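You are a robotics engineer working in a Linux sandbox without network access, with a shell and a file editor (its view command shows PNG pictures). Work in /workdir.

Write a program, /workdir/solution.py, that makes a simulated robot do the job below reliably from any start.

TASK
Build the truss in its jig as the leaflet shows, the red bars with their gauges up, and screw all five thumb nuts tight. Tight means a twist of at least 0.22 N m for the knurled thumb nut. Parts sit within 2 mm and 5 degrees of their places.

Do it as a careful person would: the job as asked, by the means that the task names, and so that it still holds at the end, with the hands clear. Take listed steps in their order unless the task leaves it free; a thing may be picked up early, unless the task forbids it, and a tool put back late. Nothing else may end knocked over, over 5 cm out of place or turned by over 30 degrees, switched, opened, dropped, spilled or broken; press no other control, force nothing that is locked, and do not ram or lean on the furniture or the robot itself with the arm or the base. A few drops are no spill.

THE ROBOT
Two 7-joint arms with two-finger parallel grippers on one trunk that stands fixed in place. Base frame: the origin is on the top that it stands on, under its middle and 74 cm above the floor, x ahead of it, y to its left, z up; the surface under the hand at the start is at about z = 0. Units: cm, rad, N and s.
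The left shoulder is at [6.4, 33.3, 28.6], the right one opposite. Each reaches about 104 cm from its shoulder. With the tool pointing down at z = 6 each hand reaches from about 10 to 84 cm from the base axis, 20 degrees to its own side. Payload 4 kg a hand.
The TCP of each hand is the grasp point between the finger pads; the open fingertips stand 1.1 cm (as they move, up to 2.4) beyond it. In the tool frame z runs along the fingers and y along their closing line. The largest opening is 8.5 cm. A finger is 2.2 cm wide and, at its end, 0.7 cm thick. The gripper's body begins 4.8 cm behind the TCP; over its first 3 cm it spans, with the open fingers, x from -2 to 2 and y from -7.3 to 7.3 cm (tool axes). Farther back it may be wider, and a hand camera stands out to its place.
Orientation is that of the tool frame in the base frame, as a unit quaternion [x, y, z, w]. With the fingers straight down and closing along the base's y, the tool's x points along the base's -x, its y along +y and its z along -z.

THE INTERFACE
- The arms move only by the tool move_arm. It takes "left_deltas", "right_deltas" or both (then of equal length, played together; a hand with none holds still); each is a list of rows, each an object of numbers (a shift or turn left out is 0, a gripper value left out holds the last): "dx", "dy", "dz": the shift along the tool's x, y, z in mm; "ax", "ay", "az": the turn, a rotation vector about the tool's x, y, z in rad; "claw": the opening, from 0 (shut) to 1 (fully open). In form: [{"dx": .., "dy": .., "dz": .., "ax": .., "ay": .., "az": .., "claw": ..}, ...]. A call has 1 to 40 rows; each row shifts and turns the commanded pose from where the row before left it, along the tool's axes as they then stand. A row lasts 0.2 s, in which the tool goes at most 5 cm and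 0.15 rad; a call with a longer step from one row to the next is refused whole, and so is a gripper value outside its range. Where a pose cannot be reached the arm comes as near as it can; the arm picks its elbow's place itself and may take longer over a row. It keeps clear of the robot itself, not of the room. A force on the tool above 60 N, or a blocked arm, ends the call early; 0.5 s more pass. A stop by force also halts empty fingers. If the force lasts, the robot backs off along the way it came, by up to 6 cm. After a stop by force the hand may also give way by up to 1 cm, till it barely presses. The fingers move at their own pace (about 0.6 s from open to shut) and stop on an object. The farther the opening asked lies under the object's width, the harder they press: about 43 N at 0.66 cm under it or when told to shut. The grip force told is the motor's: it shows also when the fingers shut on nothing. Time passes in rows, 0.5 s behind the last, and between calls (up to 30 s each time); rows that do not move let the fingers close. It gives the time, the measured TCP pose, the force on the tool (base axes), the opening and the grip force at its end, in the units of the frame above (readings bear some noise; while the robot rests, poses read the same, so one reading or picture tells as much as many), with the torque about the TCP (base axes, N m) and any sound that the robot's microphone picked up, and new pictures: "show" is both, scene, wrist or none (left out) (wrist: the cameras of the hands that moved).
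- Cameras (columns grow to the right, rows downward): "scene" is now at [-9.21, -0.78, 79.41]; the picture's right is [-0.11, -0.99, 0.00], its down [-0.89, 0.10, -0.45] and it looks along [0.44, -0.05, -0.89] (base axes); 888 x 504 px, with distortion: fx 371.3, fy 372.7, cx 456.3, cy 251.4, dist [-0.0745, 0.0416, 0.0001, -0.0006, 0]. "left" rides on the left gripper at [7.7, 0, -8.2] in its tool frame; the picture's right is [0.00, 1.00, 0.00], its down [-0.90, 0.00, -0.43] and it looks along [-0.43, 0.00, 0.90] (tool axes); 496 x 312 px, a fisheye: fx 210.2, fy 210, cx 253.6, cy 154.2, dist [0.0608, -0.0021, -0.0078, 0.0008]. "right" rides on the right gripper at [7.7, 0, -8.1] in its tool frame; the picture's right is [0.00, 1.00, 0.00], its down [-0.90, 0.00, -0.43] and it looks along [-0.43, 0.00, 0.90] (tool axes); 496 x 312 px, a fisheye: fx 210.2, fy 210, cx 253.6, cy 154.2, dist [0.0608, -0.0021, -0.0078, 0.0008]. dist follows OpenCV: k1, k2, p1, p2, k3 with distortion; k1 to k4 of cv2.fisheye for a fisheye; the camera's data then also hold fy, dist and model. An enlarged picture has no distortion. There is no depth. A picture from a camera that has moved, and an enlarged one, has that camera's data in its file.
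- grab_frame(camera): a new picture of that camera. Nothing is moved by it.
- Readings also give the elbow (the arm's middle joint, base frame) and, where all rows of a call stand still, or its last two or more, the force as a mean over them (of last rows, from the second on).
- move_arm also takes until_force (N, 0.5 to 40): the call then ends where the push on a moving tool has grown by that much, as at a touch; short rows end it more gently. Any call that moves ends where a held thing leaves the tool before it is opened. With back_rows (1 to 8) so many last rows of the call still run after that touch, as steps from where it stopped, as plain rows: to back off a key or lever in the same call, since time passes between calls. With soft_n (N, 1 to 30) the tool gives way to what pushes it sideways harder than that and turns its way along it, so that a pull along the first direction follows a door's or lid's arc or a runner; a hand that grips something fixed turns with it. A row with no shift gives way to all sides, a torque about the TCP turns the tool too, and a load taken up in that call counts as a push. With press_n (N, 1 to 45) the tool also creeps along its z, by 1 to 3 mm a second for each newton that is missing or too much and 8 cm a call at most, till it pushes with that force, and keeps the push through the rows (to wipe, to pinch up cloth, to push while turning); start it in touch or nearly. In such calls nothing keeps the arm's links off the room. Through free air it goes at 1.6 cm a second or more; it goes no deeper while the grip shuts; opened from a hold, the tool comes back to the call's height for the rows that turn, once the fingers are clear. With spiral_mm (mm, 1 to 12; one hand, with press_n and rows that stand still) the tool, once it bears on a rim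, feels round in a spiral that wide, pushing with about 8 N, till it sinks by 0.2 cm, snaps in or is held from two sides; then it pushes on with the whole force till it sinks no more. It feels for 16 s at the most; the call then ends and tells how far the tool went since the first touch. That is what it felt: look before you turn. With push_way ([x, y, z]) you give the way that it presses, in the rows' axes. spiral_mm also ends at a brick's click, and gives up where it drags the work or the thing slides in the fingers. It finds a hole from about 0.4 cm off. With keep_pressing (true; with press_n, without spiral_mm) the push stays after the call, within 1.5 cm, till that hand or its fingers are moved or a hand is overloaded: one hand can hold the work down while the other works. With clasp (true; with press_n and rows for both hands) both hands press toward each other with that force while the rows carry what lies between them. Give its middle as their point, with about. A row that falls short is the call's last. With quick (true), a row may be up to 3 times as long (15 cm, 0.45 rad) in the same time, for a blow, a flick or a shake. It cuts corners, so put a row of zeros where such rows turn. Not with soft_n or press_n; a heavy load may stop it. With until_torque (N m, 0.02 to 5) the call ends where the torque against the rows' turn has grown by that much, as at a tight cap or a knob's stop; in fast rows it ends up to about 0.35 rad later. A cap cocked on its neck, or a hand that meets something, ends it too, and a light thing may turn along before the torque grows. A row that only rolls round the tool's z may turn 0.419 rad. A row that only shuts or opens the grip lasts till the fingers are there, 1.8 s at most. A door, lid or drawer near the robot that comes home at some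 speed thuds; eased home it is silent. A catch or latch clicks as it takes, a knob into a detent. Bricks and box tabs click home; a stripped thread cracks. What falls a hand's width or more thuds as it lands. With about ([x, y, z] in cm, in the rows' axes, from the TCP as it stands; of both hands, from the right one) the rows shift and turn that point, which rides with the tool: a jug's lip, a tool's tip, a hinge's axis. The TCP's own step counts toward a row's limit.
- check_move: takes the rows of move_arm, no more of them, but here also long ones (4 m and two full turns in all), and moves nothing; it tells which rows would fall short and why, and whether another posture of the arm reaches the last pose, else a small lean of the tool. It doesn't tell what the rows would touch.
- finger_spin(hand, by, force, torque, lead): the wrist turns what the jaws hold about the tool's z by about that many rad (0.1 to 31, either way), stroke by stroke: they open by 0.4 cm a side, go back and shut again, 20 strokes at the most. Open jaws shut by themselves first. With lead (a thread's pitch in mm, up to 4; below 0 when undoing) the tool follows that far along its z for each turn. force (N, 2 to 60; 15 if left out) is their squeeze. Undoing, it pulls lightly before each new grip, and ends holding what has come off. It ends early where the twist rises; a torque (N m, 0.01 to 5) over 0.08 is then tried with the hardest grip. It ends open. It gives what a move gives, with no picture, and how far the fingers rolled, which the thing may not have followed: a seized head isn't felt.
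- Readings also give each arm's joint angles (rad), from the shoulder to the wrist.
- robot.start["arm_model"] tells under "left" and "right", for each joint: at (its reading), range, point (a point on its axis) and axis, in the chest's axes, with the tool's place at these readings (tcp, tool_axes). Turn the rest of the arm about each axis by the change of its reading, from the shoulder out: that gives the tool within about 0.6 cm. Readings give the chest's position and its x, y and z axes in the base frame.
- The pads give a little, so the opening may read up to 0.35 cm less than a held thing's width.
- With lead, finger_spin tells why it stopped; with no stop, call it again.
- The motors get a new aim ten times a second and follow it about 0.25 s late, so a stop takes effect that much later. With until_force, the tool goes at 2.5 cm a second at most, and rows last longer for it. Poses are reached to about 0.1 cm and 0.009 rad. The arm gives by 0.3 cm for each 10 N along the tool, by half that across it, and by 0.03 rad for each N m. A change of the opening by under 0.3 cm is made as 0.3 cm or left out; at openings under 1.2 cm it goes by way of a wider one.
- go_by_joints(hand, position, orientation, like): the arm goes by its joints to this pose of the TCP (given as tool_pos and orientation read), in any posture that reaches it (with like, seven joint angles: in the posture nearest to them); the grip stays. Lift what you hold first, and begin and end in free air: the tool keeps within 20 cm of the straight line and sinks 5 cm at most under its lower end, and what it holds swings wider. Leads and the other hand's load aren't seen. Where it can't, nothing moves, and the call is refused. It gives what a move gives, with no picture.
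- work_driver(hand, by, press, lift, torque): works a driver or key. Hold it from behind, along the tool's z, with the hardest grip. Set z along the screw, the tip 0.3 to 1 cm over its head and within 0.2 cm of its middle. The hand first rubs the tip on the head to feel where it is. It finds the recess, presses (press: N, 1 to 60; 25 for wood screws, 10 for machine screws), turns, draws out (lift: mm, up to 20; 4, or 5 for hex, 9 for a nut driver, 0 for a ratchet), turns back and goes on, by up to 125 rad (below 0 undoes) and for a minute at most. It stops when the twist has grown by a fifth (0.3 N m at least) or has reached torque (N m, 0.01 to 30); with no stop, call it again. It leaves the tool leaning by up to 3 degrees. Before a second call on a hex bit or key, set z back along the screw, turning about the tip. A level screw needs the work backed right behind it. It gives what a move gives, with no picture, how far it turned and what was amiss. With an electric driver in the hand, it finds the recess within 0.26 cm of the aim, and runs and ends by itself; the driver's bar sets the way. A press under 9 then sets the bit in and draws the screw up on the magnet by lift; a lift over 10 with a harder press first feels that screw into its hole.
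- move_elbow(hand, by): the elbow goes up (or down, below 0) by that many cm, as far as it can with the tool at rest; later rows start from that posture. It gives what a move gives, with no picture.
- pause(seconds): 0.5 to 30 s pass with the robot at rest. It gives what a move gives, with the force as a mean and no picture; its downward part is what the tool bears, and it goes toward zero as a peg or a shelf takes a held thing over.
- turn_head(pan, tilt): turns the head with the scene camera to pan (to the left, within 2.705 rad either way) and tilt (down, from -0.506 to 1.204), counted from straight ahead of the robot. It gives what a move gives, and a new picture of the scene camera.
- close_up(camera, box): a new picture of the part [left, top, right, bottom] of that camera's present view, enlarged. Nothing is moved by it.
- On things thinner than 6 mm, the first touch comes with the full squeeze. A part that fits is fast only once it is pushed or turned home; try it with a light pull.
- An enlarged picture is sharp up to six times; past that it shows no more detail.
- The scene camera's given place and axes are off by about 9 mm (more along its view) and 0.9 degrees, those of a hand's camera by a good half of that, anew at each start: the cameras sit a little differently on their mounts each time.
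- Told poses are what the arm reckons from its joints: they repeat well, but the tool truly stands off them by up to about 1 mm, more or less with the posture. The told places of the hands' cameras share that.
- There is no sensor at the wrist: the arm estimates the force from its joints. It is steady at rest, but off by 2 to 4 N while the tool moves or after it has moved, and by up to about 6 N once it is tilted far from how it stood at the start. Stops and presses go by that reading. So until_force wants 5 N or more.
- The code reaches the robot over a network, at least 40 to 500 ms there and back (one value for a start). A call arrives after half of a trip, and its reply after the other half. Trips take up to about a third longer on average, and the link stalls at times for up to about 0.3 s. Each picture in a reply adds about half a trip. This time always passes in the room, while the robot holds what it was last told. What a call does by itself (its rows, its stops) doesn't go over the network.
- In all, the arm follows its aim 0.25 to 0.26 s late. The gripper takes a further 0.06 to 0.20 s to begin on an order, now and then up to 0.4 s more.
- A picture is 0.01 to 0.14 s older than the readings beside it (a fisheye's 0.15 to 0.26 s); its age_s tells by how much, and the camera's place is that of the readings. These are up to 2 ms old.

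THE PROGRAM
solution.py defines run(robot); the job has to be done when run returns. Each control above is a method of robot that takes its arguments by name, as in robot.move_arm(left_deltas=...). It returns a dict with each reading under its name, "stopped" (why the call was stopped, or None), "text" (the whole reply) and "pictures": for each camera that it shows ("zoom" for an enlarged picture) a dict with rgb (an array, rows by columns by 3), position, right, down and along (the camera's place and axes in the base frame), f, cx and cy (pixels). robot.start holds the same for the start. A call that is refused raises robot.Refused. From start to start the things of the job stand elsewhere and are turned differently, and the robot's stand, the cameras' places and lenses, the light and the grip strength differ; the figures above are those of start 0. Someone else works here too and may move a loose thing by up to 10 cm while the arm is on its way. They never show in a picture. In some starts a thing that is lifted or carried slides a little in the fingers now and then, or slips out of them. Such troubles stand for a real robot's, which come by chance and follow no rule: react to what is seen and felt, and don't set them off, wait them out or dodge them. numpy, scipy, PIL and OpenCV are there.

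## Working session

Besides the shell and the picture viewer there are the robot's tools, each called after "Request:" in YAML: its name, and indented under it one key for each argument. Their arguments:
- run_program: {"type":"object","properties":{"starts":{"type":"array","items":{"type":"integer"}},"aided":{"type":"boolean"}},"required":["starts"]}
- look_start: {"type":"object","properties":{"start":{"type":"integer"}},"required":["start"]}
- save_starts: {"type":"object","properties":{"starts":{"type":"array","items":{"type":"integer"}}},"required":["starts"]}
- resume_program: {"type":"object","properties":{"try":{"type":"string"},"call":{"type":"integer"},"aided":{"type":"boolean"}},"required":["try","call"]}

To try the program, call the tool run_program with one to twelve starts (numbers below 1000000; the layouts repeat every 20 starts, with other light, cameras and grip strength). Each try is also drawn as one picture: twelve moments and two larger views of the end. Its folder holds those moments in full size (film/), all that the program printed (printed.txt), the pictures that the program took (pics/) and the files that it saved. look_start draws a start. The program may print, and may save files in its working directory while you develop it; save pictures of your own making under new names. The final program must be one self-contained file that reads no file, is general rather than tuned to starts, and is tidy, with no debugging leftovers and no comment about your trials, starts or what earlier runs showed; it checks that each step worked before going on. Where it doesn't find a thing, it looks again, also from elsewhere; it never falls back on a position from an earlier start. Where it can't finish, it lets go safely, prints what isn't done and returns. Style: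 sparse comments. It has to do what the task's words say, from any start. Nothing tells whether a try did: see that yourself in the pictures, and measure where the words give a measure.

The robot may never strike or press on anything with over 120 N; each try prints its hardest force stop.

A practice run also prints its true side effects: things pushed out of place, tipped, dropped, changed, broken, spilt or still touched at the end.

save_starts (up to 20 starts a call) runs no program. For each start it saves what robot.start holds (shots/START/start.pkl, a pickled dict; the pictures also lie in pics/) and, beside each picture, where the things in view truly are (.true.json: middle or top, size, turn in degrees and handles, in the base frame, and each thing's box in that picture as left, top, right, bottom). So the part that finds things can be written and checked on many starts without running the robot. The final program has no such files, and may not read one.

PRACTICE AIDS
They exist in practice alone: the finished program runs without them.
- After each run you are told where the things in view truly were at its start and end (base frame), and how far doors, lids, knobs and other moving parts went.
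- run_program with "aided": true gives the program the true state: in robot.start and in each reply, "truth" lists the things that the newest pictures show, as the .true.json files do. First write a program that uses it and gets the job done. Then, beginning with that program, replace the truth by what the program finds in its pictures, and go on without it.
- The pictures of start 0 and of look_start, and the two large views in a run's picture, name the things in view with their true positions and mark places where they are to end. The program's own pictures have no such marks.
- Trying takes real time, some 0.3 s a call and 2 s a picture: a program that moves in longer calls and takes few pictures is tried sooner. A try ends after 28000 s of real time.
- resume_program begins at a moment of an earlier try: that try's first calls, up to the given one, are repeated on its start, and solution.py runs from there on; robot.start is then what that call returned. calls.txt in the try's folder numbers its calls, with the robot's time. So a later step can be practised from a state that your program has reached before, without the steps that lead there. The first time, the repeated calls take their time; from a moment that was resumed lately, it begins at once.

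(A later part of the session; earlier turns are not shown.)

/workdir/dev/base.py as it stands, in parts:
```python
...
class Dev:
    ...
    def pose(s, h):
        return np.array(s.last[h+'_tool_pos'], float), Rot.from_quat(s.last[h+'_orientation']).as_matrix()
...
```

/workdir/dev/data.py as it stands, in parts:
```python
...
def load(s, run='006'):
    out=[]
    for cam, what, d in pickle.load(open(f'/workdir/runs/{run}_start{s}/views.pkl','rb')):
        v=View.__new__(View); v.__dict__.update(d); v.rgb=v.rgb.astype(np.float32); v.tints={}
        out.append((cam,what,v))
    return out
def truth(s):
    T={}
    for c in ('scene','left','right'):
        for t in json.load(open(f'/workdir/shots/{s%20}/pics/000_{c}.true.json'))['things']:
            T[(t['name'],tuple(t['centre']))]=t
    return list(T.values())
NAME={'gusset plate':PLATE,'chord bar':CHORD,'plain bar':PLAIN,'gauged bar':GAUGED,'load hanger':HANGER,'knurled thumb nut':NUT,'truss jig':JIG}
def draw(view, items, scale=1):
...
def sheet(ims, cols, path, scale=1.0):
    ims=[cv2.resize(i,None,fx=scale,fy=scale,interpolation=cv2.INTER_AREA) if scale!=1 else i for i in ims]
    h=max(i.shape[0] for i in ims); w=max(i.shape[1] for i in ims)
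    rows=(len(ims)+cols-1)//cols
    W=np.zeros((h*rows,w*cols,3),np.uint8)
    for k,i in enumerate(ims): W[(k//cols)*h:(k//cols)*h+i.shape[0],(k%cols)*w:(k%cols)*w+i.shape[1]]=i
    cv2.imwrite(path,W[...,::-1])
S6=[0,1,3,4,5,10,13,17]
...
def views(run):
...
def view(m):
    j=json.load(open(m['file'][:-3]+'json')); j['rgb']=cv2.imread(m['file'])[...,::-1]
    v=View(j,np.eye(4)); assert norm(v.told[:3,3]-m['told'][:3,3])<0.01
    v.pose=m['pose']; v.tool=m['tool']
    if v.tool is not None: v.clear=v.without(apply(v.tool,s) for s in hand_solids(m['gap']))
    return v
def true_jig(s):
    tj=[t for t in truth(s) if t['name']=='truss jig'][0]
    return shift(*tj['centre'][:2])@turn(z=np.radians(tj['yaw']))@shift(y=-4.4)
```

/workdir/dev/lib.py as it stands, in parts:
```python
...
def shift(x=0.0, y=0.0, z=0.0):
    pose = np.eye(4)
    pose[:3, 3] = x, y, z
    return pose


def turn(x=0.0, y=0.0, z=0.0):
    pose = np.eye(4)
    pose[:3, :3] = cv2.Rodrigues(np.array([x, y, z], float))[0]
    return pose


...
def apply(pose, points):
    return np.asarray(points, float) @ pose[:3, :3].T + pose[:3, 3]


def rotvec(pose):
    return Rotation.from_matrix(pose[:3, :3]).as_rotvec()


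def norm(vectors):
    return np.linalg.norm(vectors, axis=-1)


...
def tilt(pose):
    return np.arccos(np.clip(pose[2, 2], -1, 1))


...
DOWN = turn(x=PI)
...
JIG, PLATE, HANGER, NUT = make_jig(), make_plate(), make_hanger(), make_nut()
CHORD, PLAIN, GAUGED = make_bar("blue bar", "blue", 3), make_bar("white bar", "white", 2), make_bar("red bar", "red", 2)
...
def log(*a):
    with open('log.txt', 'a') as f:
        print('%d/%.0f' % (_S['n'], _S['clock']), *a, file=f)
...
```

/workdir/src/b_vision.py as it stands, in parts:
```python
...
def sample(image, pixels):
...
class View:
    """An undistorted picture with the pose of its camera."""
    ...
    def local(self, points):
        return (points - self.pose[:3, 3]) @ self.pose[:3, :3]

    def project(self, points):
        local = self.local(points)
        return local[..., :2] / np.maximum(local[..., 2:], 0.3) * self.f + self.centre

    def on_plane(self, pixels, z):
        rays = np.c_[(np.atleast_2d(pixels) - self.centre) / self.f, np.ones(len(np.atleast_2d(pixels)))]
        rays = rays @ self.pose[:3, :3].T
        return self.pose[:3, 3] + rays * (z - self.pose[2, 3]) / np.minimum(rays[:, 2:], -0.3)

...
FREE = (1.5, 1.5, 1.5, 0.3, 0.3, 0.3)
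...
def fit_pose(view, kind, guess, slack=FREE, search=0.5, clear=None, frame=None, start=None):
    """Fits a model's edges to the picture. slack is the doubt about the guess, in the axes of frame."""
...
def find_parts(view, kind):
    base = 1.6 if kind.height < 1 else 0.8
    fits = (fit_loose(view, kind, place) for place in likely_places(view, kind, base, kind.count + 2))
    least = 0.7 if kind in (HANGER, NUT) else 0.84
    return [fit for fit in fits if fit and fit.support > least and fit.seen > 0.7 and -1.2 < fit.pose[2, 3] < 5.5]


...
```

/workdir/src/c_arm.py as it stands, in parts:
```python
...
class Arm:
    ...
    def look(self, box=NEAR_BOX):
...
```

Request:
run_program:
  starts: [0,3,17,14]

```text
start 0: the program ran to its end; ended at 1437 s after 986 calls; force stops 0; side effects: none; picture: runs/010_start0/film.png
truly, at the start (base frame, cm): truss jig middle [31.2, -3.9, 1.3], turned 171.0 degrees; gusset plate middle [43.5, 32.7, 2.2], turned -90.0 degrees; gusset plate middle [43.1, 19.1, 1.9], turned 175.0 degrees; gusset plate middle [34.9, 34.9, 2.2], turned -147.0 degrees; gusset plate middle [35.0, 24.3, 2.2], turned -90.0 degrees; gusset plate middle [21.8, 33.5, 2.0], turned -74.0 degrees; chord bar middle [42.5, -24.3, 2.1], turned 0.0 degrees; chord bar middle [42.5, -34.5, 2.1], turned 0.0 degrees; chord bar middle [42.5, -41.3, 2.1], turned 0.0 degrees; plain bar middle [42.5, -31.1, 2.1], turned 0.0 degrees; plain bar middle [42.5, -44.7, 2.1], turned 0.0 degrees; gauged bar middle [42.5, -27.7, 2.1], turned 0.0 degrees; gauged bar middle [42.5, -37.9, 2.1], turned 0.0 degrees; load hanger middle [26.7, 24.3, 1.9], turned -90.0 degrees; knurled thumb nut middle [30.6, -27.3, 1.6], turned -70.0 degrees;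 knurled thumb nut middle [31.5, -34.5, 1.6], turned -90.0 degrees
truly, at the end (base frame, cm): truss jig middle [31.2, -3.9, 1.3], turned 171.0 degrees; gusset plate middle [19.0, 2.5, 2.8], turned -129.0 degrees; gusset plate middle [45.2, -1.0, 3.1], turned 168.0 degrees; gusset plate middle [36.6, -11.6, 2.8], turned 111.0 degrees; gusset plate middle [31.9, 0.4, 2.8], turned 171.0 degrees; gusset plate middle [23.7, -9.7, 2.8], turned 112.0 degrees; chord bar middle [38.7, -0.8, 3.1], turned 1.0 degrees; chord bar middle [25.5, 1.5, 2.9], turned -9.0 degrees; chord bar middle [30.2, -10.6, 2.9], turned -9.0 degrees; plain bar middle [34.2, -5.6, 2.9], turned 111.0 degrees; plain bar middle [21.3, -3.6, 2.9], turned 111.0 degrees; gauged bar middle [40.6, -6.6, 3.2], turned 52.0 degrees; gauged bar middle [27.8, -4.6, 2.9], turned 51.0 degrees; load hanger middle [32.4, 3.6, 2.9], turned 172.0 degrees; knurled thumb nut middle [45.0, -8.0, 2.2], turned 14.0 degrees; knurled thumb nut middle [31.5, -34.5, 1.6], turned -90.0 degrees
Trying again: the gusset plate does not go in.
Trying again: the gusset plate does not go in.
Trying again: the gusset plate does not go in.
Trying again: the gusset plate does not go in.
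Trying again: the blue bar does not go in.
Trying again: the blue bar does not go in.
Trying again: the blue bar does not go in.
Trying again: the blue bar does not go in.
Trying again: the blue bar does not go in.
Trying again: a blue bar is not where it was seen.
Trying again: the blue bar does not go in.
Trying again: the red bar does not go in.
Trying again: the fingers did not close on a thumb nut.
Trying again: the thumb nut is not in the fingers as it was.
Trying again: the right arm stopped: stopped in row 15 (right hand): the held thing left the tool; the commanded pose is now the measured one.
Trying again: the left arm stopped: stopped in row 9 (left hand): the force on the tool changed by as much as was asked; the commanded pose now lies on the row's line, as far along as the tool got.
Trying again: the fingers met something beside a thumb nut.
Giving up: a thumb nut could not be fitted.
Not done: 5 a thumb nut is not in its place.

start 3: the program ran to its end; ended at 730 s after 475 calls; force stops 0; side effects: none; picture: runs/010_start3/film.png
truly, at the start (base frame, cm): truss jig middle [31.0, 3.5, 1.3], turned -90.0 degrees; gusset plate middle [38.6, 38.9, 2.2], turned -92.0 degrees; gusset plate middle [38.4, 30.5, 2.2], turned -92.0 degrees; gusset plate middle [30.2, 39.2, 2.2], turned -92.0 degrees; gusset plate middle [29.9, 30.8, 2.2], turned -92.0 degrees; gusset plate middle [19.6, 39.7, 2.2], turned 20.0 degrees; chord bar middle [37.5, -19.3, 2.1], turned 0.0 degrees; chord bar middle [37.5, -29.5, 2.1], turned 0.0 degrees; chord bar middle [37.5, -36.3, 2.1], turned 0.0 degrees; plain bar middle [37.5, -26.1, 2.1], turned 0.0 degrees; plain bar middle [37.5, -39.7, 2.1], turned 0.0 degrees; gauged bar middle [37.5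, -22.7, 2.1], turned 0.0 degrees; gauged bar middle [37.5, -32.9, 2.1], turned 0.0 degrees; load hanger middle [21.5, 31.1, 1.9], turned -92.0 degrees; knurled thumb nut middle [25.1, -17.2, 1.6], turned -78.0 degrees; knurled thumb nut middle [26.2, -24.0, 1.6], turned 108.0 degrees
truly, at the end (base frame, cm): truss jig middle [31.0, 3.5, 1.3], turned -90.0 degrees; gusset plate middle [37.9, -3.1, 2.8], turned 90.0 degrees; gusset plate middle [26.6, 3.5, 2.8], turned -91.0 degrees; gusset plate middle [26.6, -9.5, 2.8], turned 150.0 degrees; gusset plate middle [26.6, 16.4, 2.8], turned -90.0 degrees; gusset plate middle [37.9, 9.9, 2.8], turned -29.0 degrees; chord bar middle [26.6, 9.9, 2.9], turned 90.0 degrees; chord bar middle [37.9, 3.4, 2.9], turned 90.0 degrees; chord bar middle [26.6, -3.0, 2.9], turned 90.0 degrees; plain bar middle [38.8, -26.9, 2.1], turned 0.0 degrees; plain bar middle [37.5, -39.7, 2.1], turned 0.0 degrees; gauged bar middle [37.5, -22.7, 2.1], turned 0.0 degrees; gauged bar middle [37.5, -32.9, 2.1], turned 0.0 degrees; load hanger middle [21.5, 31.1, 1.9], turned -92.0 degrees; knurled thumb nut middle [25.1, -17.2, 1.6], turned -78.0 degrees; knurled thumb nut middle [26.2, -24.0, 1.6], turned 108.0 degrees
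Trying again: the white bar does not go in.
Trying again: the white bar does not go in.
Trying again: the white bar is not in the fingers as it was.
Trying again: the white bar does not go in.
Trying again: the white bar does not go in.
Trying again: the white bar does not go in.
Trying again: the white bar is not in the fingers as it was.
Trying again: the white bar does not go in.
Giving up: a white bar could not be fitted.
Not done: 10 a white bar is not in its place.

start 17: the program ran to its end; ended at 855 s after 511 calls; force stops 0; side effects: none; picture: runs/010_start17/film.png
truly, at the start (base frame, cm): truss jig middle [25.8, 5.4, 1.3], turned 4.0 degrees; gusset plate middle [37.4, 45.2, 2.2], turned -86.0 degrees; gusset plate middle [37.9, 36.9, 2.2], turned -86.0 degrees; gusset plate middle [30.2, 47.1, 2.2], turned 42.0 degrees; gusset plate middle [29.4, 36.3, 2.2], turned -86.0 degrees; gusset plate middle [18.0, 46.6, 2.2], turned 39.0 degrees; chord bar middle [37.5, -14.3, 2.1], turned 0.0 degrees; chord bar middle [37.5, -24.5, 2.1], turned 0.0 degrees; chord bar middle [37.5, -31.3, 2.1], turned 0.0 degrees; plain bar middle [37.5, -21.1, 2.1], turned 0.0 degrees; plain bar middle [37.5, -34.7, 2.1], turned 0.0 degrees; gauged bar middle [37.5, -17.7, 2.1], turned 0.0 degrees; gauged bar middle [37.5, -27.9, 2.1], turned 0.0 degrees; load hanger middle [21.1, 35.8, 1.9], turned -86.0 degrees; knurled thumb nut middle [26.5, -16.0, 1.6], turned -90.0 degrees; knurled thumb nut middle [26.5, -24.5, 1.6], turned -90.0 degrees
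truly, at the end (base frame, cm): truss jig middle [25.8, 5.4, 1.3], turned 4.0 degrees; gusset plate middle [39.1, 1.9, 2.8], turned -176.0 degrees; gusset plate middle [26.1, 1.0, 2.8], turned -176.0 degrees; gusset plate middle [18.9, 11.8, 2.8], turned 4.0 degrees; gusset plate middle [13.2, 0.1, 2.8], turned -115.0 degrees; gusset plate middle [31.9, 12.7, 2.8], turned 64.0 degrees; chord bar middle [35.6, -14.4, 2.1], turned 0.0 degrees; chord bar middle [37.5, -24.5, 2.1], turned 0.0 degrees; chord bar middle [37.5, -31.3, 2.1], turned 0.0 degrees; plain bar middle [37.5, -21.1, 2.1], turned 0.0 degrees; plain bar middle [37.5, -34.7, 2.1], turned 0.0 degrees; gauged bar middle [37.5, -17.7, 2.1], turned 0.0 degrees; gauged bar middle [37.5, -27.9, 2.1], turned 0.0 degrees; load hanger middle [21.1, 35.8, 1.9], turned -86.0 degrees; knurled thumb nut middle [26.5, -16.0, 1.6], turned -90.0 degrees; knurled thumb nut middle [26.5, -24.5, 1.6], turned -90.0 degrees
Trying again: the jig cannot be made out.
Trying again: the blue bar does not go in.
Trying again: the blue bar does not go in.
Trying again: the blue bar does not go in.
Trying again: the blue bar does not go in.
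Trying again: the blue bar does not go in.
Trying again: the blue bar does not go in.
Trying again: the blue bar does not go in.
Trying again: the blue bar does not go in.
Giving up: a blue bar could not be fitted.
Not done: 13 a blue bar is not in its place.

start 14: the program ran to its end; ended at 1279 s after 823 calls; force stops 0; side effects: none; picture: runs/010_start14/film.png
truly, at the start (base frame, cm): truss jig middle [26.5, 13.8, 1.3], turned -87.0 degrees; gusset plate middle [37.6, 49.8, 2.2], turned -86.0 degrees; gusset plate middle [38.2, 41.4, 2.2], turned -86.0 degrees; gusset plate middle [29.1, 49.2, 2.2], turned -86.0 degrees; gusset plate middle [29.7, 40.8, 2.2], turned -86.0 degrees; gusset plate middle [20.7, 48.7, 2.2], turned -86.0 degrees; chord bar middle [37.1, -9.8, 2.1], turned 2.0 degrees; chord bar middle [37.4, -19.9, 2.1], turned 2.0 degrees; chord bar middle [37.7, -26.7, 2.1], turned 2.0 degrees; plain bar middle [37.3, -16.6, 2.1], turned 2.0 degrees; plain bar middle [37.8, -30.1, 2.1], turned 2.0 degrees; gauged bar middle [37.2, -13.2, 2.1], turned 2.0 degrees; gauged bar middle [37.5, -23.3, 2.1], turned 2.0 degrees; load hanger middle [21.4, 40.3, 1.9], turned -86.0 degrees; knurled thumb nut middle [22.2, -8.8, 1.6], turned 19.0 degrees; knurled thumb nut middle [26.3, -19.0, 1.6], turned -142.0 degrees
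truly, at the end (base frame, cm): truss jig middle [27.1, 7.5, 1.3], turned -85.0 degrees; gusset plate middle [33.3, 14.6, 2.8], turned -144.0 degrees; gusset plate middle [22.7, 7.1, 2.8], turned -85.0 degrees; gusset plate middle [23.8, -5.8, 2.8], turned 155.0 degrees; gusset plate middle [21.5, 20.1, 2.8], turned -85.0 degrees; gusset plate middle [34.5, 1.6, 2.8], turned 95.0 degrees; chord bar middle [22.1, 13.6, 2.9], turned 95.0 degrees; chord bar middle [23.2, 0.7, 2.9], turned 95.0 degrees; chord bar middle [33.9, 8.1, 2.9], turned 95.0 degrees; plain bar middle [28.0, 10.9, 2.9], turned 35.0 degrees; plain bar middle [29.1, -2.2, 2.9], turned 35.0 degrees; gauged bar middle [26.4, 16.0, 2.4], turned 135.0 degrees; gauged bar middle [28.6, 4.4, 2.9], turned 155.0 degrees; load hanger middle [19.4, 6.9, 2.9], turned -85.0 degrees; knurled thumb nut middle [21.5, 20.1, 4.6], turned 6.0 degrees; knurled thumb nut middle [26.5, -20.5, 1.6], turned -140.0 degrees
Trying again: the gusset plate does not go in.
Trying again: the gusset plate does not go in.
Trying again: the blue bar does not go in.
Trying again: the blue bar does not go in.
Trying again: the blue bar does not go in.
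Trying again: the blue bar does not go in.
Trying again: the red bar does not go in.
Trying again: the red bar does not go in.
Trying again: the load hanger is not in the fingers as it was.
Trying again: the load hanger is not in the fingers as it was.
Trying again: the thumb nut is not in the fingers as it was.
Trying again: the thumb nut is not in the fingers as it was.
Trying again: the fingers did not close on a thumb nut.
Trying again: a thumb nut is not where it was seen.
Trying again: a thumb nut is not where it was seen.
Trying again: a thumb nut does not keep its place.
Trying again: a thumb nut is not where it was seen.
Trying again: a thumb nut is not where it was seen.
Giving up: a thumb nut could not be fitted.
Not done: 5 a thumb nut is not in its place.
```

```bash
cd /workdir; cat > dev/ins.py <<'EOF'
import sys,glob
for d in sys.argv[1:]:
    out=[]; seat=arm=''; cnt={}
    for l in open(d+'/log.txt'):
        w=l.split()
        if w[1]=='seat': seat=w[2]
        if w[1]=='grip': arm=w[2][0]
        if w[1]=='height':
            cnt[seat]=cnt.get(seat,0)+1
            if cnt[seat]<=2: out.append(f"{w[0].split('/')[0]} s{seat}{arm} "+' '.join(w[2:]).replace('[ ','[').replace(' ]',']'))
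    print(d,cnt); print('\n'.join(out[:int(__import__('os').environ.get('N',99))]))
EOF
N=13 python3 dev/ins.py runs/010_start{3,17}; N=8 python3 dev/ins.py runs/010_start0
```

```text
runs/010_start3 {'0': 1, '1': 1, '2': 1, '3': 1, '4': 1, '5': 1, '6': 1, '7': 1, '8': 19}
56 s0r 0.09 [0.322 0.008 0.007] [0.002 -0.049 0.079]
77 s1l 0.22 [0.266 -0.047 0.175] [0.011 0.029 -0.196]
94 s2l 0.14 False [-0.014 -0.023 -0.1]
115 s3r 0.24 [-0.021 0.003 0.182] [0.016 -0.059 -0.101]
133 s4l 0.25 [0.237 -0.02 0.282] [-0.005 0.026 -0.248]
151 s5r 0.06 [0.034 -0.062 -0.022] [-0.001 -0.005 -0.126]
171 s6r 0.25 [-0.072 -0.046 0.154] [0.079 -0.014 -0.289]
197 s7r 0.06 [0.008 -0.069 0.069] [0.058 -0.029 -0.044]
214 s8r 0.36 [-0.119 -0.057 0.179] [0.071 -0.061 -0.237]
221 s8r 0.33 [-0.11 -0.065 0.171] [-0.037 -0.075 -0.156]
runs/010_start17 {'0': 1, '1': 1, '2': 1, '3': 1, '4': 3, '5': 24}
56 s0l 0.24 [0.231 -0.019 0.217] [-0.038 0.024 -0.322]
73 s1l 0.18 [0.13 -0.155 0.191] [-0.009 0.02 -0.18]
90 s2l 0.16 [0.181 0.128 0.207] [-0.028 0.014 -0.181]
107 s3l 0.06 [0.146 -0.019 0.078] [-0.007 0.015 -0.279]
177 s4l 0.58 [-0.253 0.009 0.538] [-0.095 0.028 -0.375]
190 s4l 0.39 [-0.067 -0.004 0.435] [-0.187 -0.021 -0.373]
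227 s5r 0.37 [-0.07 0.002 0.231] [0.073 -0.024 -0.253]
234 s5r 1.06 [0.112 -0.045 0.896] [-0.004 -0.034 -0.9]
runs/010_start0 {'0': 3, '1': 1, '2': 1, '3': 4, '4': 12, '5': 6, '6': 14, '7': 6, '8': 1, '9': 1, '10': 4, '11': 3, '12': 2}
56 s0r 0.49 [-0.092 0.104 0.476] [0.098 -0.046 -0.447]
63 s0r 0.29 [0.165 -0.06 0.212] [-0.104 0.075 -0.223]
91 s1l 0.12 [0.279 0.073 0.001] [-0.023 -0.041 -0.066]
108 s2l 0.24 [0.218 0.056 0.197] [-0.022 -0.017 -0.248]
138 s3r 0.49 [0.586 0.432 0.33] [-0.13 -0.057 -0.333]
145 s3r 0.52 [0.61 0.398 0.374] [-0.163 -0.016 -0.425]
207 s4r 0.32 [0.374 -0.011 0.191] [-0.068 0.021 -0.213]
214 s4r 0.28 [0.416 0.025 0.193] [0.006 -0.002 -0.204]
```

```bash
cd /workdir && cat > dev/stat.py <<'EOF'
import sys,re,numpy as np
np.set_printoptions(precision=3,suppress=True,linewidth=200)
def nums(s): return [float(x) for x in re.findall(r'-?\d+\.?\d*(?:e-?\d+)?',s)]
for d in sys.argv[1:]:
    R={}; fresh=False
    for l in open(d+'/log.txt'):
        w=l.split(); rest=' '.join(w[2:])
        if w[1]=='seat': kind=w[4]
        if w[1]=='look': look=nums(rest)
        if w[1]=='grip': arm=w[2][0]; fresh=True; gz=nums(rest)[4]
        if w[1]=='hold' and fresh:
            fresh=False; h=nums(rest)
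            if look[-1]<0.1: R.setdefault((kind,arm),[]).append([look[0],look[3],gz,h[0],*h[2:5],h[6]])
    for k,a in R.items(): print(d[-7:],k,len(a),'sup,lookz,gripdz,hsup,dx,dy,dz,pitch',np.median(a,0))
EOF
python3 dev/stat.py runs/010_start*; mv dev/stat.py dev/holds.py; grep -E "jig again|TROUBLE" runs/010_start14/log.txt | head -5 | cut -c1-100
```

```text
_start0 ('plate', 'l') 3 sup,lookz,gripdz,hsup,dx,dy,dz,pitch [ 0.99   0.757 -0.03   0.9    0.016  0.    -0.017  0.013]
_start0 ('bar', 'r') 14 sup,lookz,gripdz,hsup,dx,dy,dz,pitch [ 0.915  2.015 -0.007  0.92  -0.025  0.099 -0.084  0.041]
_start0 ('hanger', 'r') 1 sup,lookz,gripdz,hsup,dx,dy,dz,pitch [ 0.99   1.469 -0.134  0.95   0.052  0.076  0.021 -0.007]
_start0 ('nut', 'r') 2 sup,lookz,gripdz,hsup,dx,dy,dz,pitch [ 0.84   1.607 -0.002  0.945  0.007  0.087  0.011 -0.023]
_start0 ('nut', 'l') 3 sup,lookz,gripdz,hsup,dx,dy,dz,pitch [ 0.85   2.045  0.008  0.9    0.011  0.025  0.219 -0.017]
start14 ('plate', 'r') 3 sup,lookz,gripdz,hsup,dx,dy,dz,pitch [ 1.     0.505 -0.012  0.79  -0.032 -0.049 -0.033 -0.022]
start14 ('plate', 'l') 4 sup,lookz,gripdz,hsup,dx,dy,dz,pitch [ 1.     0.748 -0.021  0.89  -0.019  0.007 -0.069  0.014]
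start14 ('bar', 'r') 13 sup,lookz,gripdz,hsup,dx,dy,dz,pitch [ 0.93   1.916 -0.002  0.87   0.201 -0.042 -0.14   0.023]
start14 ('hanger', 'l') 3 sup,lookz,gripdz,hsup,dx,dy,dz,pitch [ 0.8    1.865 -0.042  0.61  -0.016  0.021  0.041  0.027]
start14 ('nut', 'r') 1 sup,lookz,gripdz,hsup,dx,dy,dz,pitch [ 0.97   1.348  0.001  0.92   0.235 -0.041  0.141  0.016]
start17 ('plate', 'l') 6 sup,lookz,gripdz,hsup,dx,dy,dz,pitch [ 0.97   0.746  0.002  0.905 -0.05  -0.058 -0.136  0.002]
start17 ('bar', 'r') 8 sup,lookz,gripdz,hsup,dx,dy,dz,pitch [ 0.935  2.008  0.027  0.83   0.204 -0.033 -0.183  0.027]
_start3 ('plate', 'r') 2 sup,lookz,gripdz,hsup,dx,dy,dz,pitch [ 0.985  0.995 -0.011  0.885 -0.069 -0.037  0.183  0.009]
_start3 ('plate', 'l') 3 sup,lookz,gripdz,hsup,dx,dy,dz,pitch [ 0.99   0.703  0.001  0.99   0.072  0.003 -0.159  0.011]
_start3 ('bar', 'r') 11 sup,lookz,gripdz,hsup,dx,dy,dz,pitch [ 0.87   2.236  0.002  0.77  -0.097 -0.022  0.055  0.027]
71/123 TROUBLE the gusset plate does not go in
108/183 TROUBLE the gusset plate does not go in
276/444 TROUBLE the blue bar does not go in
331/530 TROUBLE the blue bar does not go in
368/588 TROUBLE the blue bar does not go in
```

```bash
cd /workdir/dev; grep -E "seat 8|look|hold" ../runs/010_start3/log.txt | grep -A3 -m1 "seat 8" | cut -c1-100; grep -E "seat 1[23]|look|hold|grip|TROUB" ../runs/010_start14/log.txt | grep -A4 -m1 "seat 12" | cut -c1-100;  grep -E "seat 1[23]|look|hold|grip|TROUB" ../runs/010_start0/log.txt | grep -A9 -m1 "seat 13" | cut -c1-100
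```

```text
202/324 seat 8 white bar
205/328    look 0.86 [ 37.688 -26.155   2.239] [ 0.447 -0.098  0.178] [ 0.02  -0.013 -0.003] 0.032
211/337    hold 0.75 0.74 [-0.097 -0.023  0.046] [-0.     0.029  0.003] gap 0.88
214/343    hold 0.63 0.75 [-0.02  -0.004  0.102] [ 0.     0.031 -0.001] gap 0.88
625/976 seat 12 load hanger
629/986    look 0.78 [21.469 40.3    1.812] [ 0.298  0.016 -0.009] [-0.026 -0.016  0.001] 0.024
632/991   grip left 2.67 43.4 [ 0.037 -0.024  0.041] [-1.1, 2.4, 1.1] [-0.03, 0.559, 0.363, 2.429, -
635/995    hold 0.49 0.78 [-0.312  0.021  0.032] [-0.     0.111 -0.004] gap 2.67
635/995 TROUBLE the load hanger is not in the fingers as it was
836/1218 seat 13 thumb nut
839/1222    look 0.93 [ 30.98  -27.2     1.589] [-0.071  0.277  0.792] [ 0.021  0.061 -0.   ] 0.016
842/1226   grip right 1.76 0.0 [ 0.06  -0.011 -0.328] [1.2, -0.4, 9.7] [0.572, 0.478, 0.463, 2.471, 
842/1226 TROUBLE the fingers did not close on a thumb nut
847/1233 seat 13 thumb nut
852/1242    look 0.93 [ 31.12  -26.723   1.577] [-0.041  0.328  0.694] [ 0.036  0.062 -0.   ] 0.017
855/1247   grip right 2.84 39.4 [-0.     0.027  0.01 ] [-0.1, -0.5, 1.8] [0.136, 0.476, -0.136, 2.44
858/1250    hold 0.92 0.71 [-0.079  0.089  0.22 ] [ 0.006 -0.029  0.   ] gap 2.84
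864/1258    hold 0.4 0.71 [-0.255  0.009  0.254] [-0.003 -0.06  -0.   ] gap 2.84
864/1258 TROUBLE the thumb nut is not in the fingers as it was
```

```bash
cd /workdir/dev; cat >> data.py <<'EOF'
def crop(v,items,c,hw,hh,scale):
    im=draw(v,items,scale); p=((v.project(np.array(c,float))+.5)*scale).astype(int)
    im=np.pad(im,((600,600),(600,600),(0,0)))
    return im[p[1]+600-hh:p[1]+600+hh,p[0]+600-hw:p[0]+600+hw]
EOF
cat > t.py <<'EOF'
from data import *
ims=[]
for run,n,k,p in (('010_start0',839,NUT,shift(30.6,-27.2,0.8)),('010_start3',205,PLAIN,shift(37.55,-26.15,1.8)),('010_start14',629,HANGER,shift(21.4,40.3,1.6)@turn(z=0.07))):
    v=view(views(run)[n])
    f=fit_pose(v,k,p,(1,1,.001,.001,.001,.1),0.5)
    print(f.support,f.pose[:3,3],v.f/v.local(p[:3,3])[2])
    ims.append(crop(v,[(k,f.pose,(255,0,0))],apply(f.pose,[0.7*(k is PLAIN),0,.5]),190 if k is not PLAIN else 90,330,3))
v=view(views('010_start3')[211]); f=fit_pose(v,PLAIN,v.tool@shift(z=2.58)@DOWN,(1,1,.001,.001,.001,.1),0.5)
ims.append(crop(v,[(PLAIN,f.pose,(255,0,0))],apply(v.tool,[1.3,0,2]),90,330,2))
cv2.imwrite('../v/m.png',np.hstack(ims)[...,::-1])
EOF
python3 t.py
```

```text
0.4482758620689655 [ 30.662 -27.231   0.8  ] 19.72716961991599
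0.7236842105263158 [ 37.592 -26.15    1.8  ] 20.623933761956863
0.35526315789473684 [21.618 40.306  1.6  ] 21.69644689434357
```

View /workdir/v/m.png

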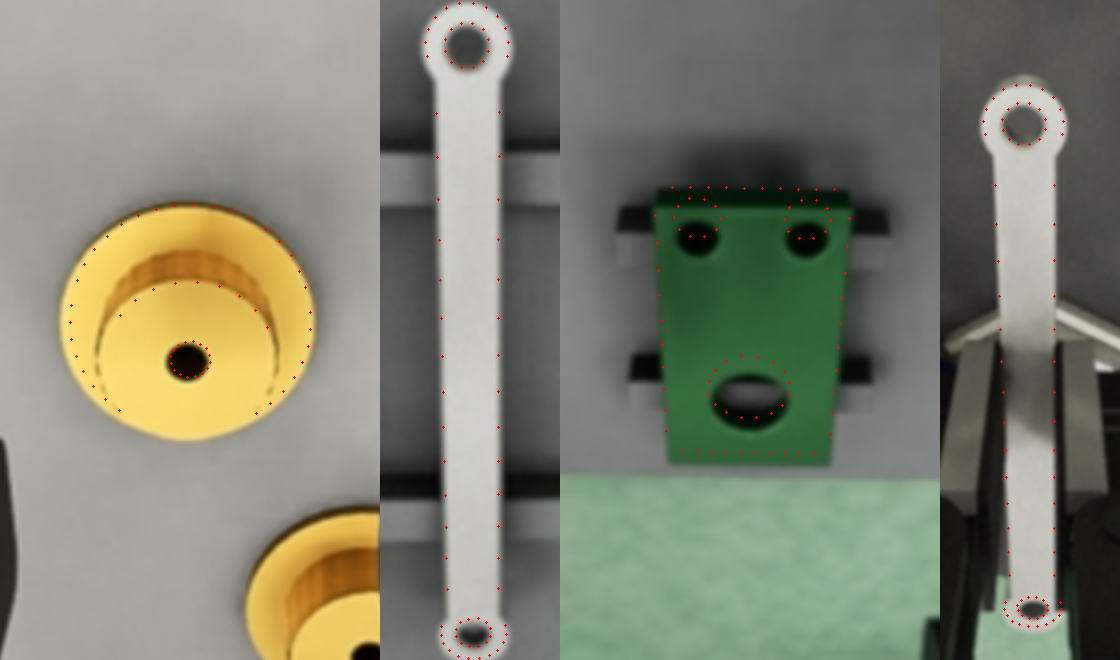

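```bash
cd /workdir/dev; cat > t.py <<'EOF'
from data import *
R={}
for s in range(20):
    for t in truth(s): R.setdefault(t['name'],{}).setdefault(tuple(t['size']),set()).add(s)
for k,v in R.items(): print(k,v)
EOF
python3 t.py; cd ..; cat dev/leaf.py | head -20
```

```text
truss jig {(34.0, 22.0, 2.6): {0, 1, 2, 3, 4, 5, 6, 7, 8, 9, 10, 11, 12, 13, 14, 15, 16, 17, 18, 19}}
gusset plate {(5.1, 4.4, 2.7): {0, 1, 2, 3, 4, 5, 6, 7, 8, 9, 10, 11, 12, 13, 14, 15, 16, 17, 18, 19}}
chord bar {(11.1, 1.1, 0.6): {0, 1, 2, 3, 4, 5, 6, 7, 8, 9, 10, 11, 12, 13, 14, 15, 16, 17, 18, 19}}
plain bar {(11.1, 1.1, 0.6): {0, 1, 2, 3, 4, 5, 6, 7, 8, 9, 10, 11, 12, 13, 14, 15, 16, 17, 18, 19}}
gauged bar {(11.1, 1.1, 0.6): {0, 1, 2, 3, 4, 5, 6, 7, 8, 9, 10, 11, 12, 13, 14, 15, 16, 17, 18, 19}}
load hanger {(2.7, 4.9, 0.6): {0, 1, 2, 3, 4, 5, 6, 7, 8, 9, 10, 11, 12, 13, 14, 15, 16, 17, 18, 19}}
knurled thumb nut {(4.0, 4.0, 1.6): {0, 1, 2, 3, 4, 5, 6, 7, 8, 9, 10, 11, 12, 13, 14, 15, 16, 17, 18, 19}}
import pickle,numpy as np,cv2
from scipy.optimize import least_squares
from scipy.spatial.transform import Rotation as Rot
from geo import *
v=load('../runs/002_start19/z0.pkl')
U=np.array([[115,413],[643,435],[680,46],[83,25]],float)
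def C(z):
    x,y,a,w,l,t=z
    P=np.array([[0,w/2,0],[0,-w/2,0],[l*np.sin(t),-w/2,l*np.cos(t)],[l*np.sin(t),w/2,l*np.cos(t)]])
    return Rot.from_euler('z',a).apply(P)+[x,y,0.3]
r=least_squares(lambda z:(proj(v,np.zeros(6),C(z))-U).ravel(),[50,10,0,40,30,.3]); print(r.x.round(2),r.fun.round(1),C(r.x).round(1))
out=[]
for s in range(20):
    p=pickle.load(open(f'../shots/{s}/start.pkl','rb'))['pictures']['scene']
    R=np.array([p['right'],p['down'],p['along']])
    X,Y=np.meshgrid(np.arange(65,0,-.3),np.arange(66,-60,-.3),indexing='ij')
    Q=(np.stack([X,Y,0*X],-1).reshape(-1,3)-p['position'])@R.T
    u,_=cv2.projectPoints(Q,np.zeros(3),np.zeros(3),np.array([[p['f'],0,p['cx']],[0,p['fy'],p['cy']],[0,0,1]]),p['dist'])
    im=cv2.remap(p['rgb'],u.reshape(*X.shape,2).astype(np.float32),None,cv2.INTER_LINEAR)
    im[int(15/.3)]=[255,0,0]; cv2.putText(im,str(s),(5,200),0,.7,(255,0,255),2)
```

```bash
cd /workdir/dev; cat > t.py <<'EOF'
from data import *
C=pickle.load(open('cal6.pkl','rb'))
ims=[]
for s in S6:
    out={}; best=None
    for cam,w,v in load(s):
        if w!='parts': continue
        v.pose=v.told@C[s,cam]
        for k,z in ((NUT,.8),(CHORD,1.8),(PLAIN,1.8)) if cam=='right' else ((PLATE,.8),(HANGER,1.6)):
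            for f in find_parts(v,k):
                d=v.local(f.pose[:3,3])[2]
                if tilt(f.pose)<0.08 and d<30:
                    out.setdefault(k.name[:5],[]).append((v.pose[2,3]-z-k.face)/(v.pose[2,3]-f.pose[2,3]-k.face))
                    if k is NUT and (best is None or abs(d-27)<best[0]): best=(abs(d-27),v,f)
    print(s,{k:(len(a),round(np.median(a),3)) for k,a in out.items()})
    if best: ims.append(crop(best[1],[(NUT,best[2].pose,(255,0,0))],apply(best[2].pose,[0,0,.5]),110,110,4))
sheet(ims,4,'../v/m.png')
EOF
OMP_NUM_THREADS=1 python3 t.py
```

```text
0 {'gusse': (4, 1.004), 'thumb': (3, 1.016), 'white': (2, 1.008)}
1 {'gusse': (8, 0.998), 'load ': (1, 1.006), 'thumb': (4, 1.024), 'white': (1, 1.019)}
3 {'gusse': (7, 0.998), 'load ': (1, 1.02), 'thumb': (4, 1.014), 'blue ': (3, 1.005), 'white': (1, 1.031)}
4 {'gusse': (7, 0.998), 'load ': (1, 1.024), 'thumb': (6, 1.018), 'blue ': (2, 0.997), 'white': (1, 1.026)}
5 {'gusse': (3, 0.998), 'thumb': (3, 1.025), 'blue ': (3, 1.004), 'white': (2, 1.008)}
10 {'gusse': (6, 1.009), 'load ': (1, 0.992), 'thumb': (4, 1.02), 'blue ': (3, 0.989), 'white': (2, 1.016)}
13 {'gusse': (7, 1.0), 'load ': (1, 1.004), 'thumb': (4, 1.021), 'blue ': (2, 0.997), 'white': (1, 1.015)}
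17 {'gusse': (7, 1.004), 'load ': (1, 1.01), 'thumb': (4, 1.021), 'blue ': (3, 0.994), 'white': (2, 1.024)}
```

View /workdir/v/m.png

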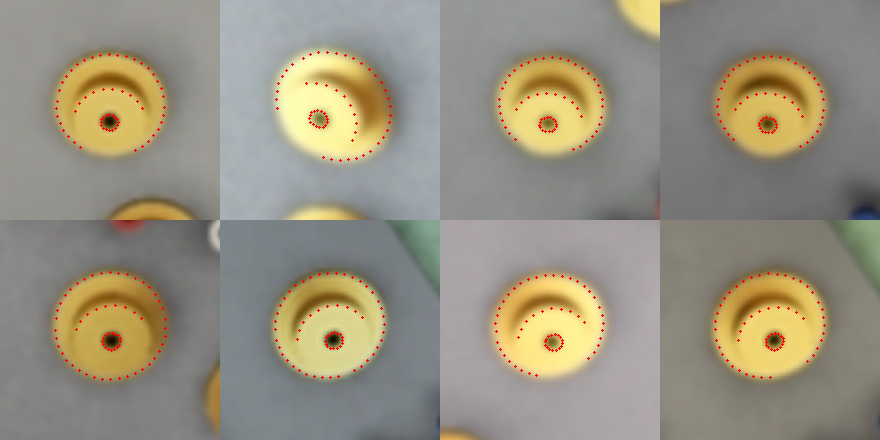

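```bash
cd /workdir/dev; cat > t.py <<'EOF'
from data import *
np.set_printoptions(linewidth=220)
for run,n,k,p,r in (('010_start0',839,NUT,shift(30.66,-27.2,0.8),2.0),('010_start3',205,PLAIN,shift(37.59,-26.15,1.8),0.45)):
    v=view(views(run)[n]); raw=cv2.imread(views(run)[n]['file'])[...,::-1].astype(np.float32)
    y=v.tool[:3,1]; c=p[:3,3]+[0,0,k.face]
    print(run,v.pose[:3,3],v.told[:3,3],v.tool[:3,3],v.f, rotvec(v.tool@DOWN))
    for sg in (1,-1):
        d=np.arange(-0.3,0.31,0.05)
        print(sample(raw,v.project(c+sg*(r+d)[:,None]*y)).T[::2].astype(int))
EOF
python3 t.py; grep -E "found thumb" ../runs/010_start0/log.txt | head -12 | cut -c1-80
```

```text
010_start0 [ 38.254 -27.66   17.977] [ 38.24 -27.34  17.77] [ 30.969 -27.201   9.173] 370.9 [-0.022 -0.049 -0.031]
[[226 229 232 235 238 238 245 218 147 128 130 133 140]
 [ 83  86  89  92  94  96 115 120  93 106 121 126 133]]
[[247 248 250 252 253 253 252 253 239 178 146 148 151]
 [107 108 110 112 114 116 118 129 141 120 120 136 143]]
010_start3 [ 44.958 -26.248  18.192] [ 44.78 -25.84  18.12] [ 37.331 -26.083   9.754] 370.9 [-0.019 -0.023  0.005]
[[206 205 205 208 208 192 146  95  74  72  74  77  80]
 [200 200 200 201 200 184 138  91  73  72  75  77  80]]
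[[205 204 204 203 204 194 144  87  74  74  76  76  79]
 [200 199 198 197 198 187 138  84  71  72  75  75  79]]
44/68   found thumb nut [ 25.129 -30.431   0.734] 0.05 0.9
44/68   found thumb nut [ 31.051 -27.477   0.797] 0.05 0.92
44/68   found thumb nut [ 25.126 -39.05    0.836] 0.06 0.92
44/68   found thumb nut [ 32.162 -34.773   0.485] 0.06 0.85
44/68   found thumb nut [ 32.125 -43.375   0.656] 0.06 0.91
847/1233   found thumb nut [ 25.018 -30.341   0.98 ] 0.05 0.9
847/1233   found thumb nut [ 31.161 -27.051   0.883] 0.06 0.9
847/1233   found thumb nut [ 25.178 -39.107   0.716] 0.05 0.92
847/1233   found thumb nut [ 31.999 -34.744   0.801] 0.06 0.92
847/1233   found thumb nut [ 32.112 -43.364   0.668] 0.05 0.92
874/1271   found thumb nut [ 25.039 -30.366   0.924] 0.05 0.92
874/1271   found thumb nut [ 32.155 -26.804   0.902] 0.05 0.9
```

```bash
cd /workdir/dev; cat > t.py <<'EOF'
from data import *
cal=shift(0.07,0.15,0.55)@turn(0,0.017,0.001)
ims=[]
for fn in ['003_start19/nut2','003_start19/nut4','004_start19/n_pre']:
    r=pickle.load(open(f'../runs/{fn}.pkl','rb'))
    v=View(r['pictures']['zoom'] if 'pictures' in r else r,cal); k=NUT
    ts=[t for t in truth(19) if NAME[t['name']] is k]; t=min(ts,key=lambda t:norm(v.project(np.array(t['centre']))-248))
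    p=shift(*t['centre'][:2],t['centre'][2]-k.height/2)
    f=fit_pose(v,k,p,(1.5,1.5,.001,.001,.001,.3),0.6); g=fit_pose(v,k,p,FREE,0.6)
    sc=v.f/v.local(p[:3,3])[2]; print(fn,t['centre'],f.support,g.support,g.pose[2,3],v.pose[2,3],sc)
    im=crop(v,[(k,f.pose,(255,0,0))],t['centre'],int(sc*5.6),int(sc*5.6),2)
    ims.append(cv2.resize(im,(330,330),interpolation=cv2.INTER_AREA))
sheet(ims,3,'../v/m.png')
EOF
python3 t.py
```

```text
003_start19/nut2 [26.5, -16.0, 1.6] 0.896551724137931 1.0 0.8520866576565304 16.53521045839872 71.37779885365
003_start19/nut4 [26.5, -16.0, 1.6] 0.7857142857142857 0.8928571428571429 0.8221116741274335 15.17534234428739 69.87562553381471
004_start19/n_pre [27.6, -22.2, 1.6] 0.6428571428571429 0.75 0.7665235552056697 15.467762108777595 16.38167766803867
```

View /workdir/v/m.png

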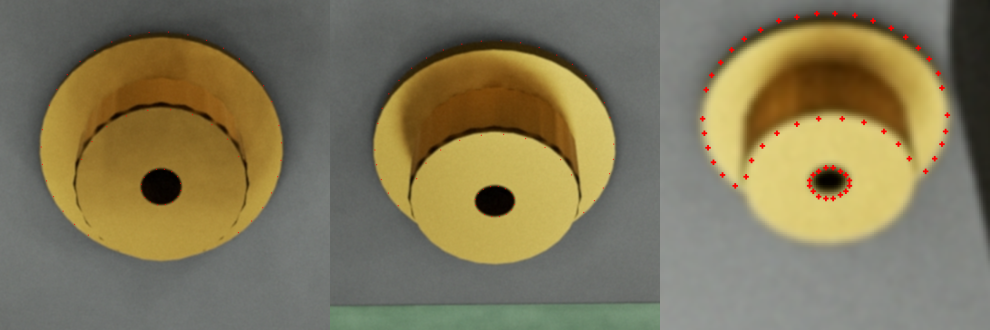

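```bash
cd /workdir/dev; cat > t.py <<'EOF'
from data import *
C=pickle.load(open('cal6.pkl','rb'))
def rad(v,f):
    c=v.on_plane(v.project(apply(f.pose,[0,0,.33])),1.13)[0]; ray=c-v.pose[:3,3]
    y=np.array([-ray[1],ray[0],0]); y/=norm(y); d=np.arange(1.7,2.4,0.01); o=[]
    for sg in (1,-1):
        p=sample(v.rgb,v.project(c+sg*d[:,None]*y))@[.5,.5,0]; g=-np.gradient(cv2.GaussianBlur(p[:,None],(0,0),4)[:,0]); o.append(d[g.argmax()])
    return np.mean(o),p[0],v.f/v.local(c)[2]
for s in S6:
    out={}
    for cam,w,v in load(s):
        if not (w=='parts' and cam=='right' or cam=='scene'): continue
        v.pose=v.told@C[s,cam]
        out.setdefault(cam,[]).extend(rad(v,f) for f in find_parts(v,NUT) if tilt(f.pose)<.1)
    print(s,{k:np.median(a,0).round(2).tolist() for k,a in out.items()})
for run,n in (('010_start0',839),('010_start0',852),('010_start0',44),('010_start14',44),('010_start3',44)):
    v=view(views(run)[n]); print(run,[np.round(rad(v,f),2).tolist() for f in find_parts(v,NUT)][:3])
EOF
OMP_NUM_THREADS=1 python3 t.py
```

```text
0 {'scene': [2.1, 215.73, 8.63], 'right': [2.1, 208.0, 6.03]}
1 {'scene': [2.11, 217.75, 10.1], 'right': [2.13, 230.26, 6.31]}
3 {'scene': [2.13, 253.83, 8.37], 'right': [2.13, 200.47, 6.23]}
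4 {'scene': [2.1, 168.63, 7.8], 'right': [2.11, 184.5, 6.44]}
5 {'scene': [2.12, 213.96, 9.06], 'right': [2.1, 140.1, 5.81]}
10 {'scene': [2.11, 197.27, 7.74], 'right': [2.11, 186.27, 6.07]}
13 {'scene': [2.11, 170.94, 8.82], 'right': [2.12, 225.35, 6.25]}
17 {'scene': [2.1, 211.46, 7.94], 'right': [2.1, 209.09, 6.07]}
010_start0 [[2.11, 231.75, 20.06], [2.11, 230.44, 20.46]]
010_start0 [[2.11, 204.82, 19.96], [2.11, 207.99, 20.11]]
010_start0 [[2.11, 224.06, 11.1], [2.11, 228.35, 10.76], [2.12, 224.46, 11.09]]
010_start14 [[2.12, 192.42, 11.72], [2.11, 183.39, 11.7], [2.11, 198.59, 11.3]]
010_start3 [[2.13, 254.5, 11.22], [2.13, 254.74, 11.57], [2.13, 253.93, 11.28]]
```

```bash
cd /workdir/dev; python3 - <<'EOF'
src=open('t.py').read().split('for s in S6')[0]
exec(src)
cal=shift(0.07,0.15,0.55)@turn(0,0.017,0.001)
for fn in ['003_start19/nut2','003_start19/nut4','004_start19/n_pre']:
    r=pickle.load(open(f'../runs/{fn}.pkl','rb'))
    v=View(r['pictures']['zoom'] if 'pictures' in r else r,cal); k=NUT
    ts=[t for t in truth(19) if NAME[t['name']] is k]; t=min(ts,key=lambda t:norm(v.project(np.array(t['centre']))-248))
    p=shift(*t['centre'][:2],t['centre'][2]-k.height/2)
    print(rad(v,fit_pose(v,k,p,FREE,0.6)))
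for fn in ['b_over','b_done','n_over','n_done']:
    r=pickle.load(open(f'../runs/004_start19/{fn}.pkl','rb')); v=View(r['pictures']['zoom'],cal)
    f=fit_pose(v,JIG,true_jig(19),(1,1,1,.01,.01,.05),1.0); print(fn,f.support,(f.pose-true_jig(19))[:3,3])
EOF
```

```text
(2.0200000000000005, 164.63311767578125, 72.61773721967982)
(2.0200000000000005, 175.96836853027344, 70.59568182726893)
(2.0200000000000005, 218.2895965576172, 16.797107341342738)
b_over 0.5343511450381679 [ 0.08  -0.223 -0.655]
b_done 0.6783216783216783 [ 0.04  -0.286 -0.686]
n_over 0.7142857142857143 [ 0.056 -0.244 -0.621]
n_done 0.5352941176470588 [-0.153  0.289 -0.666]
```

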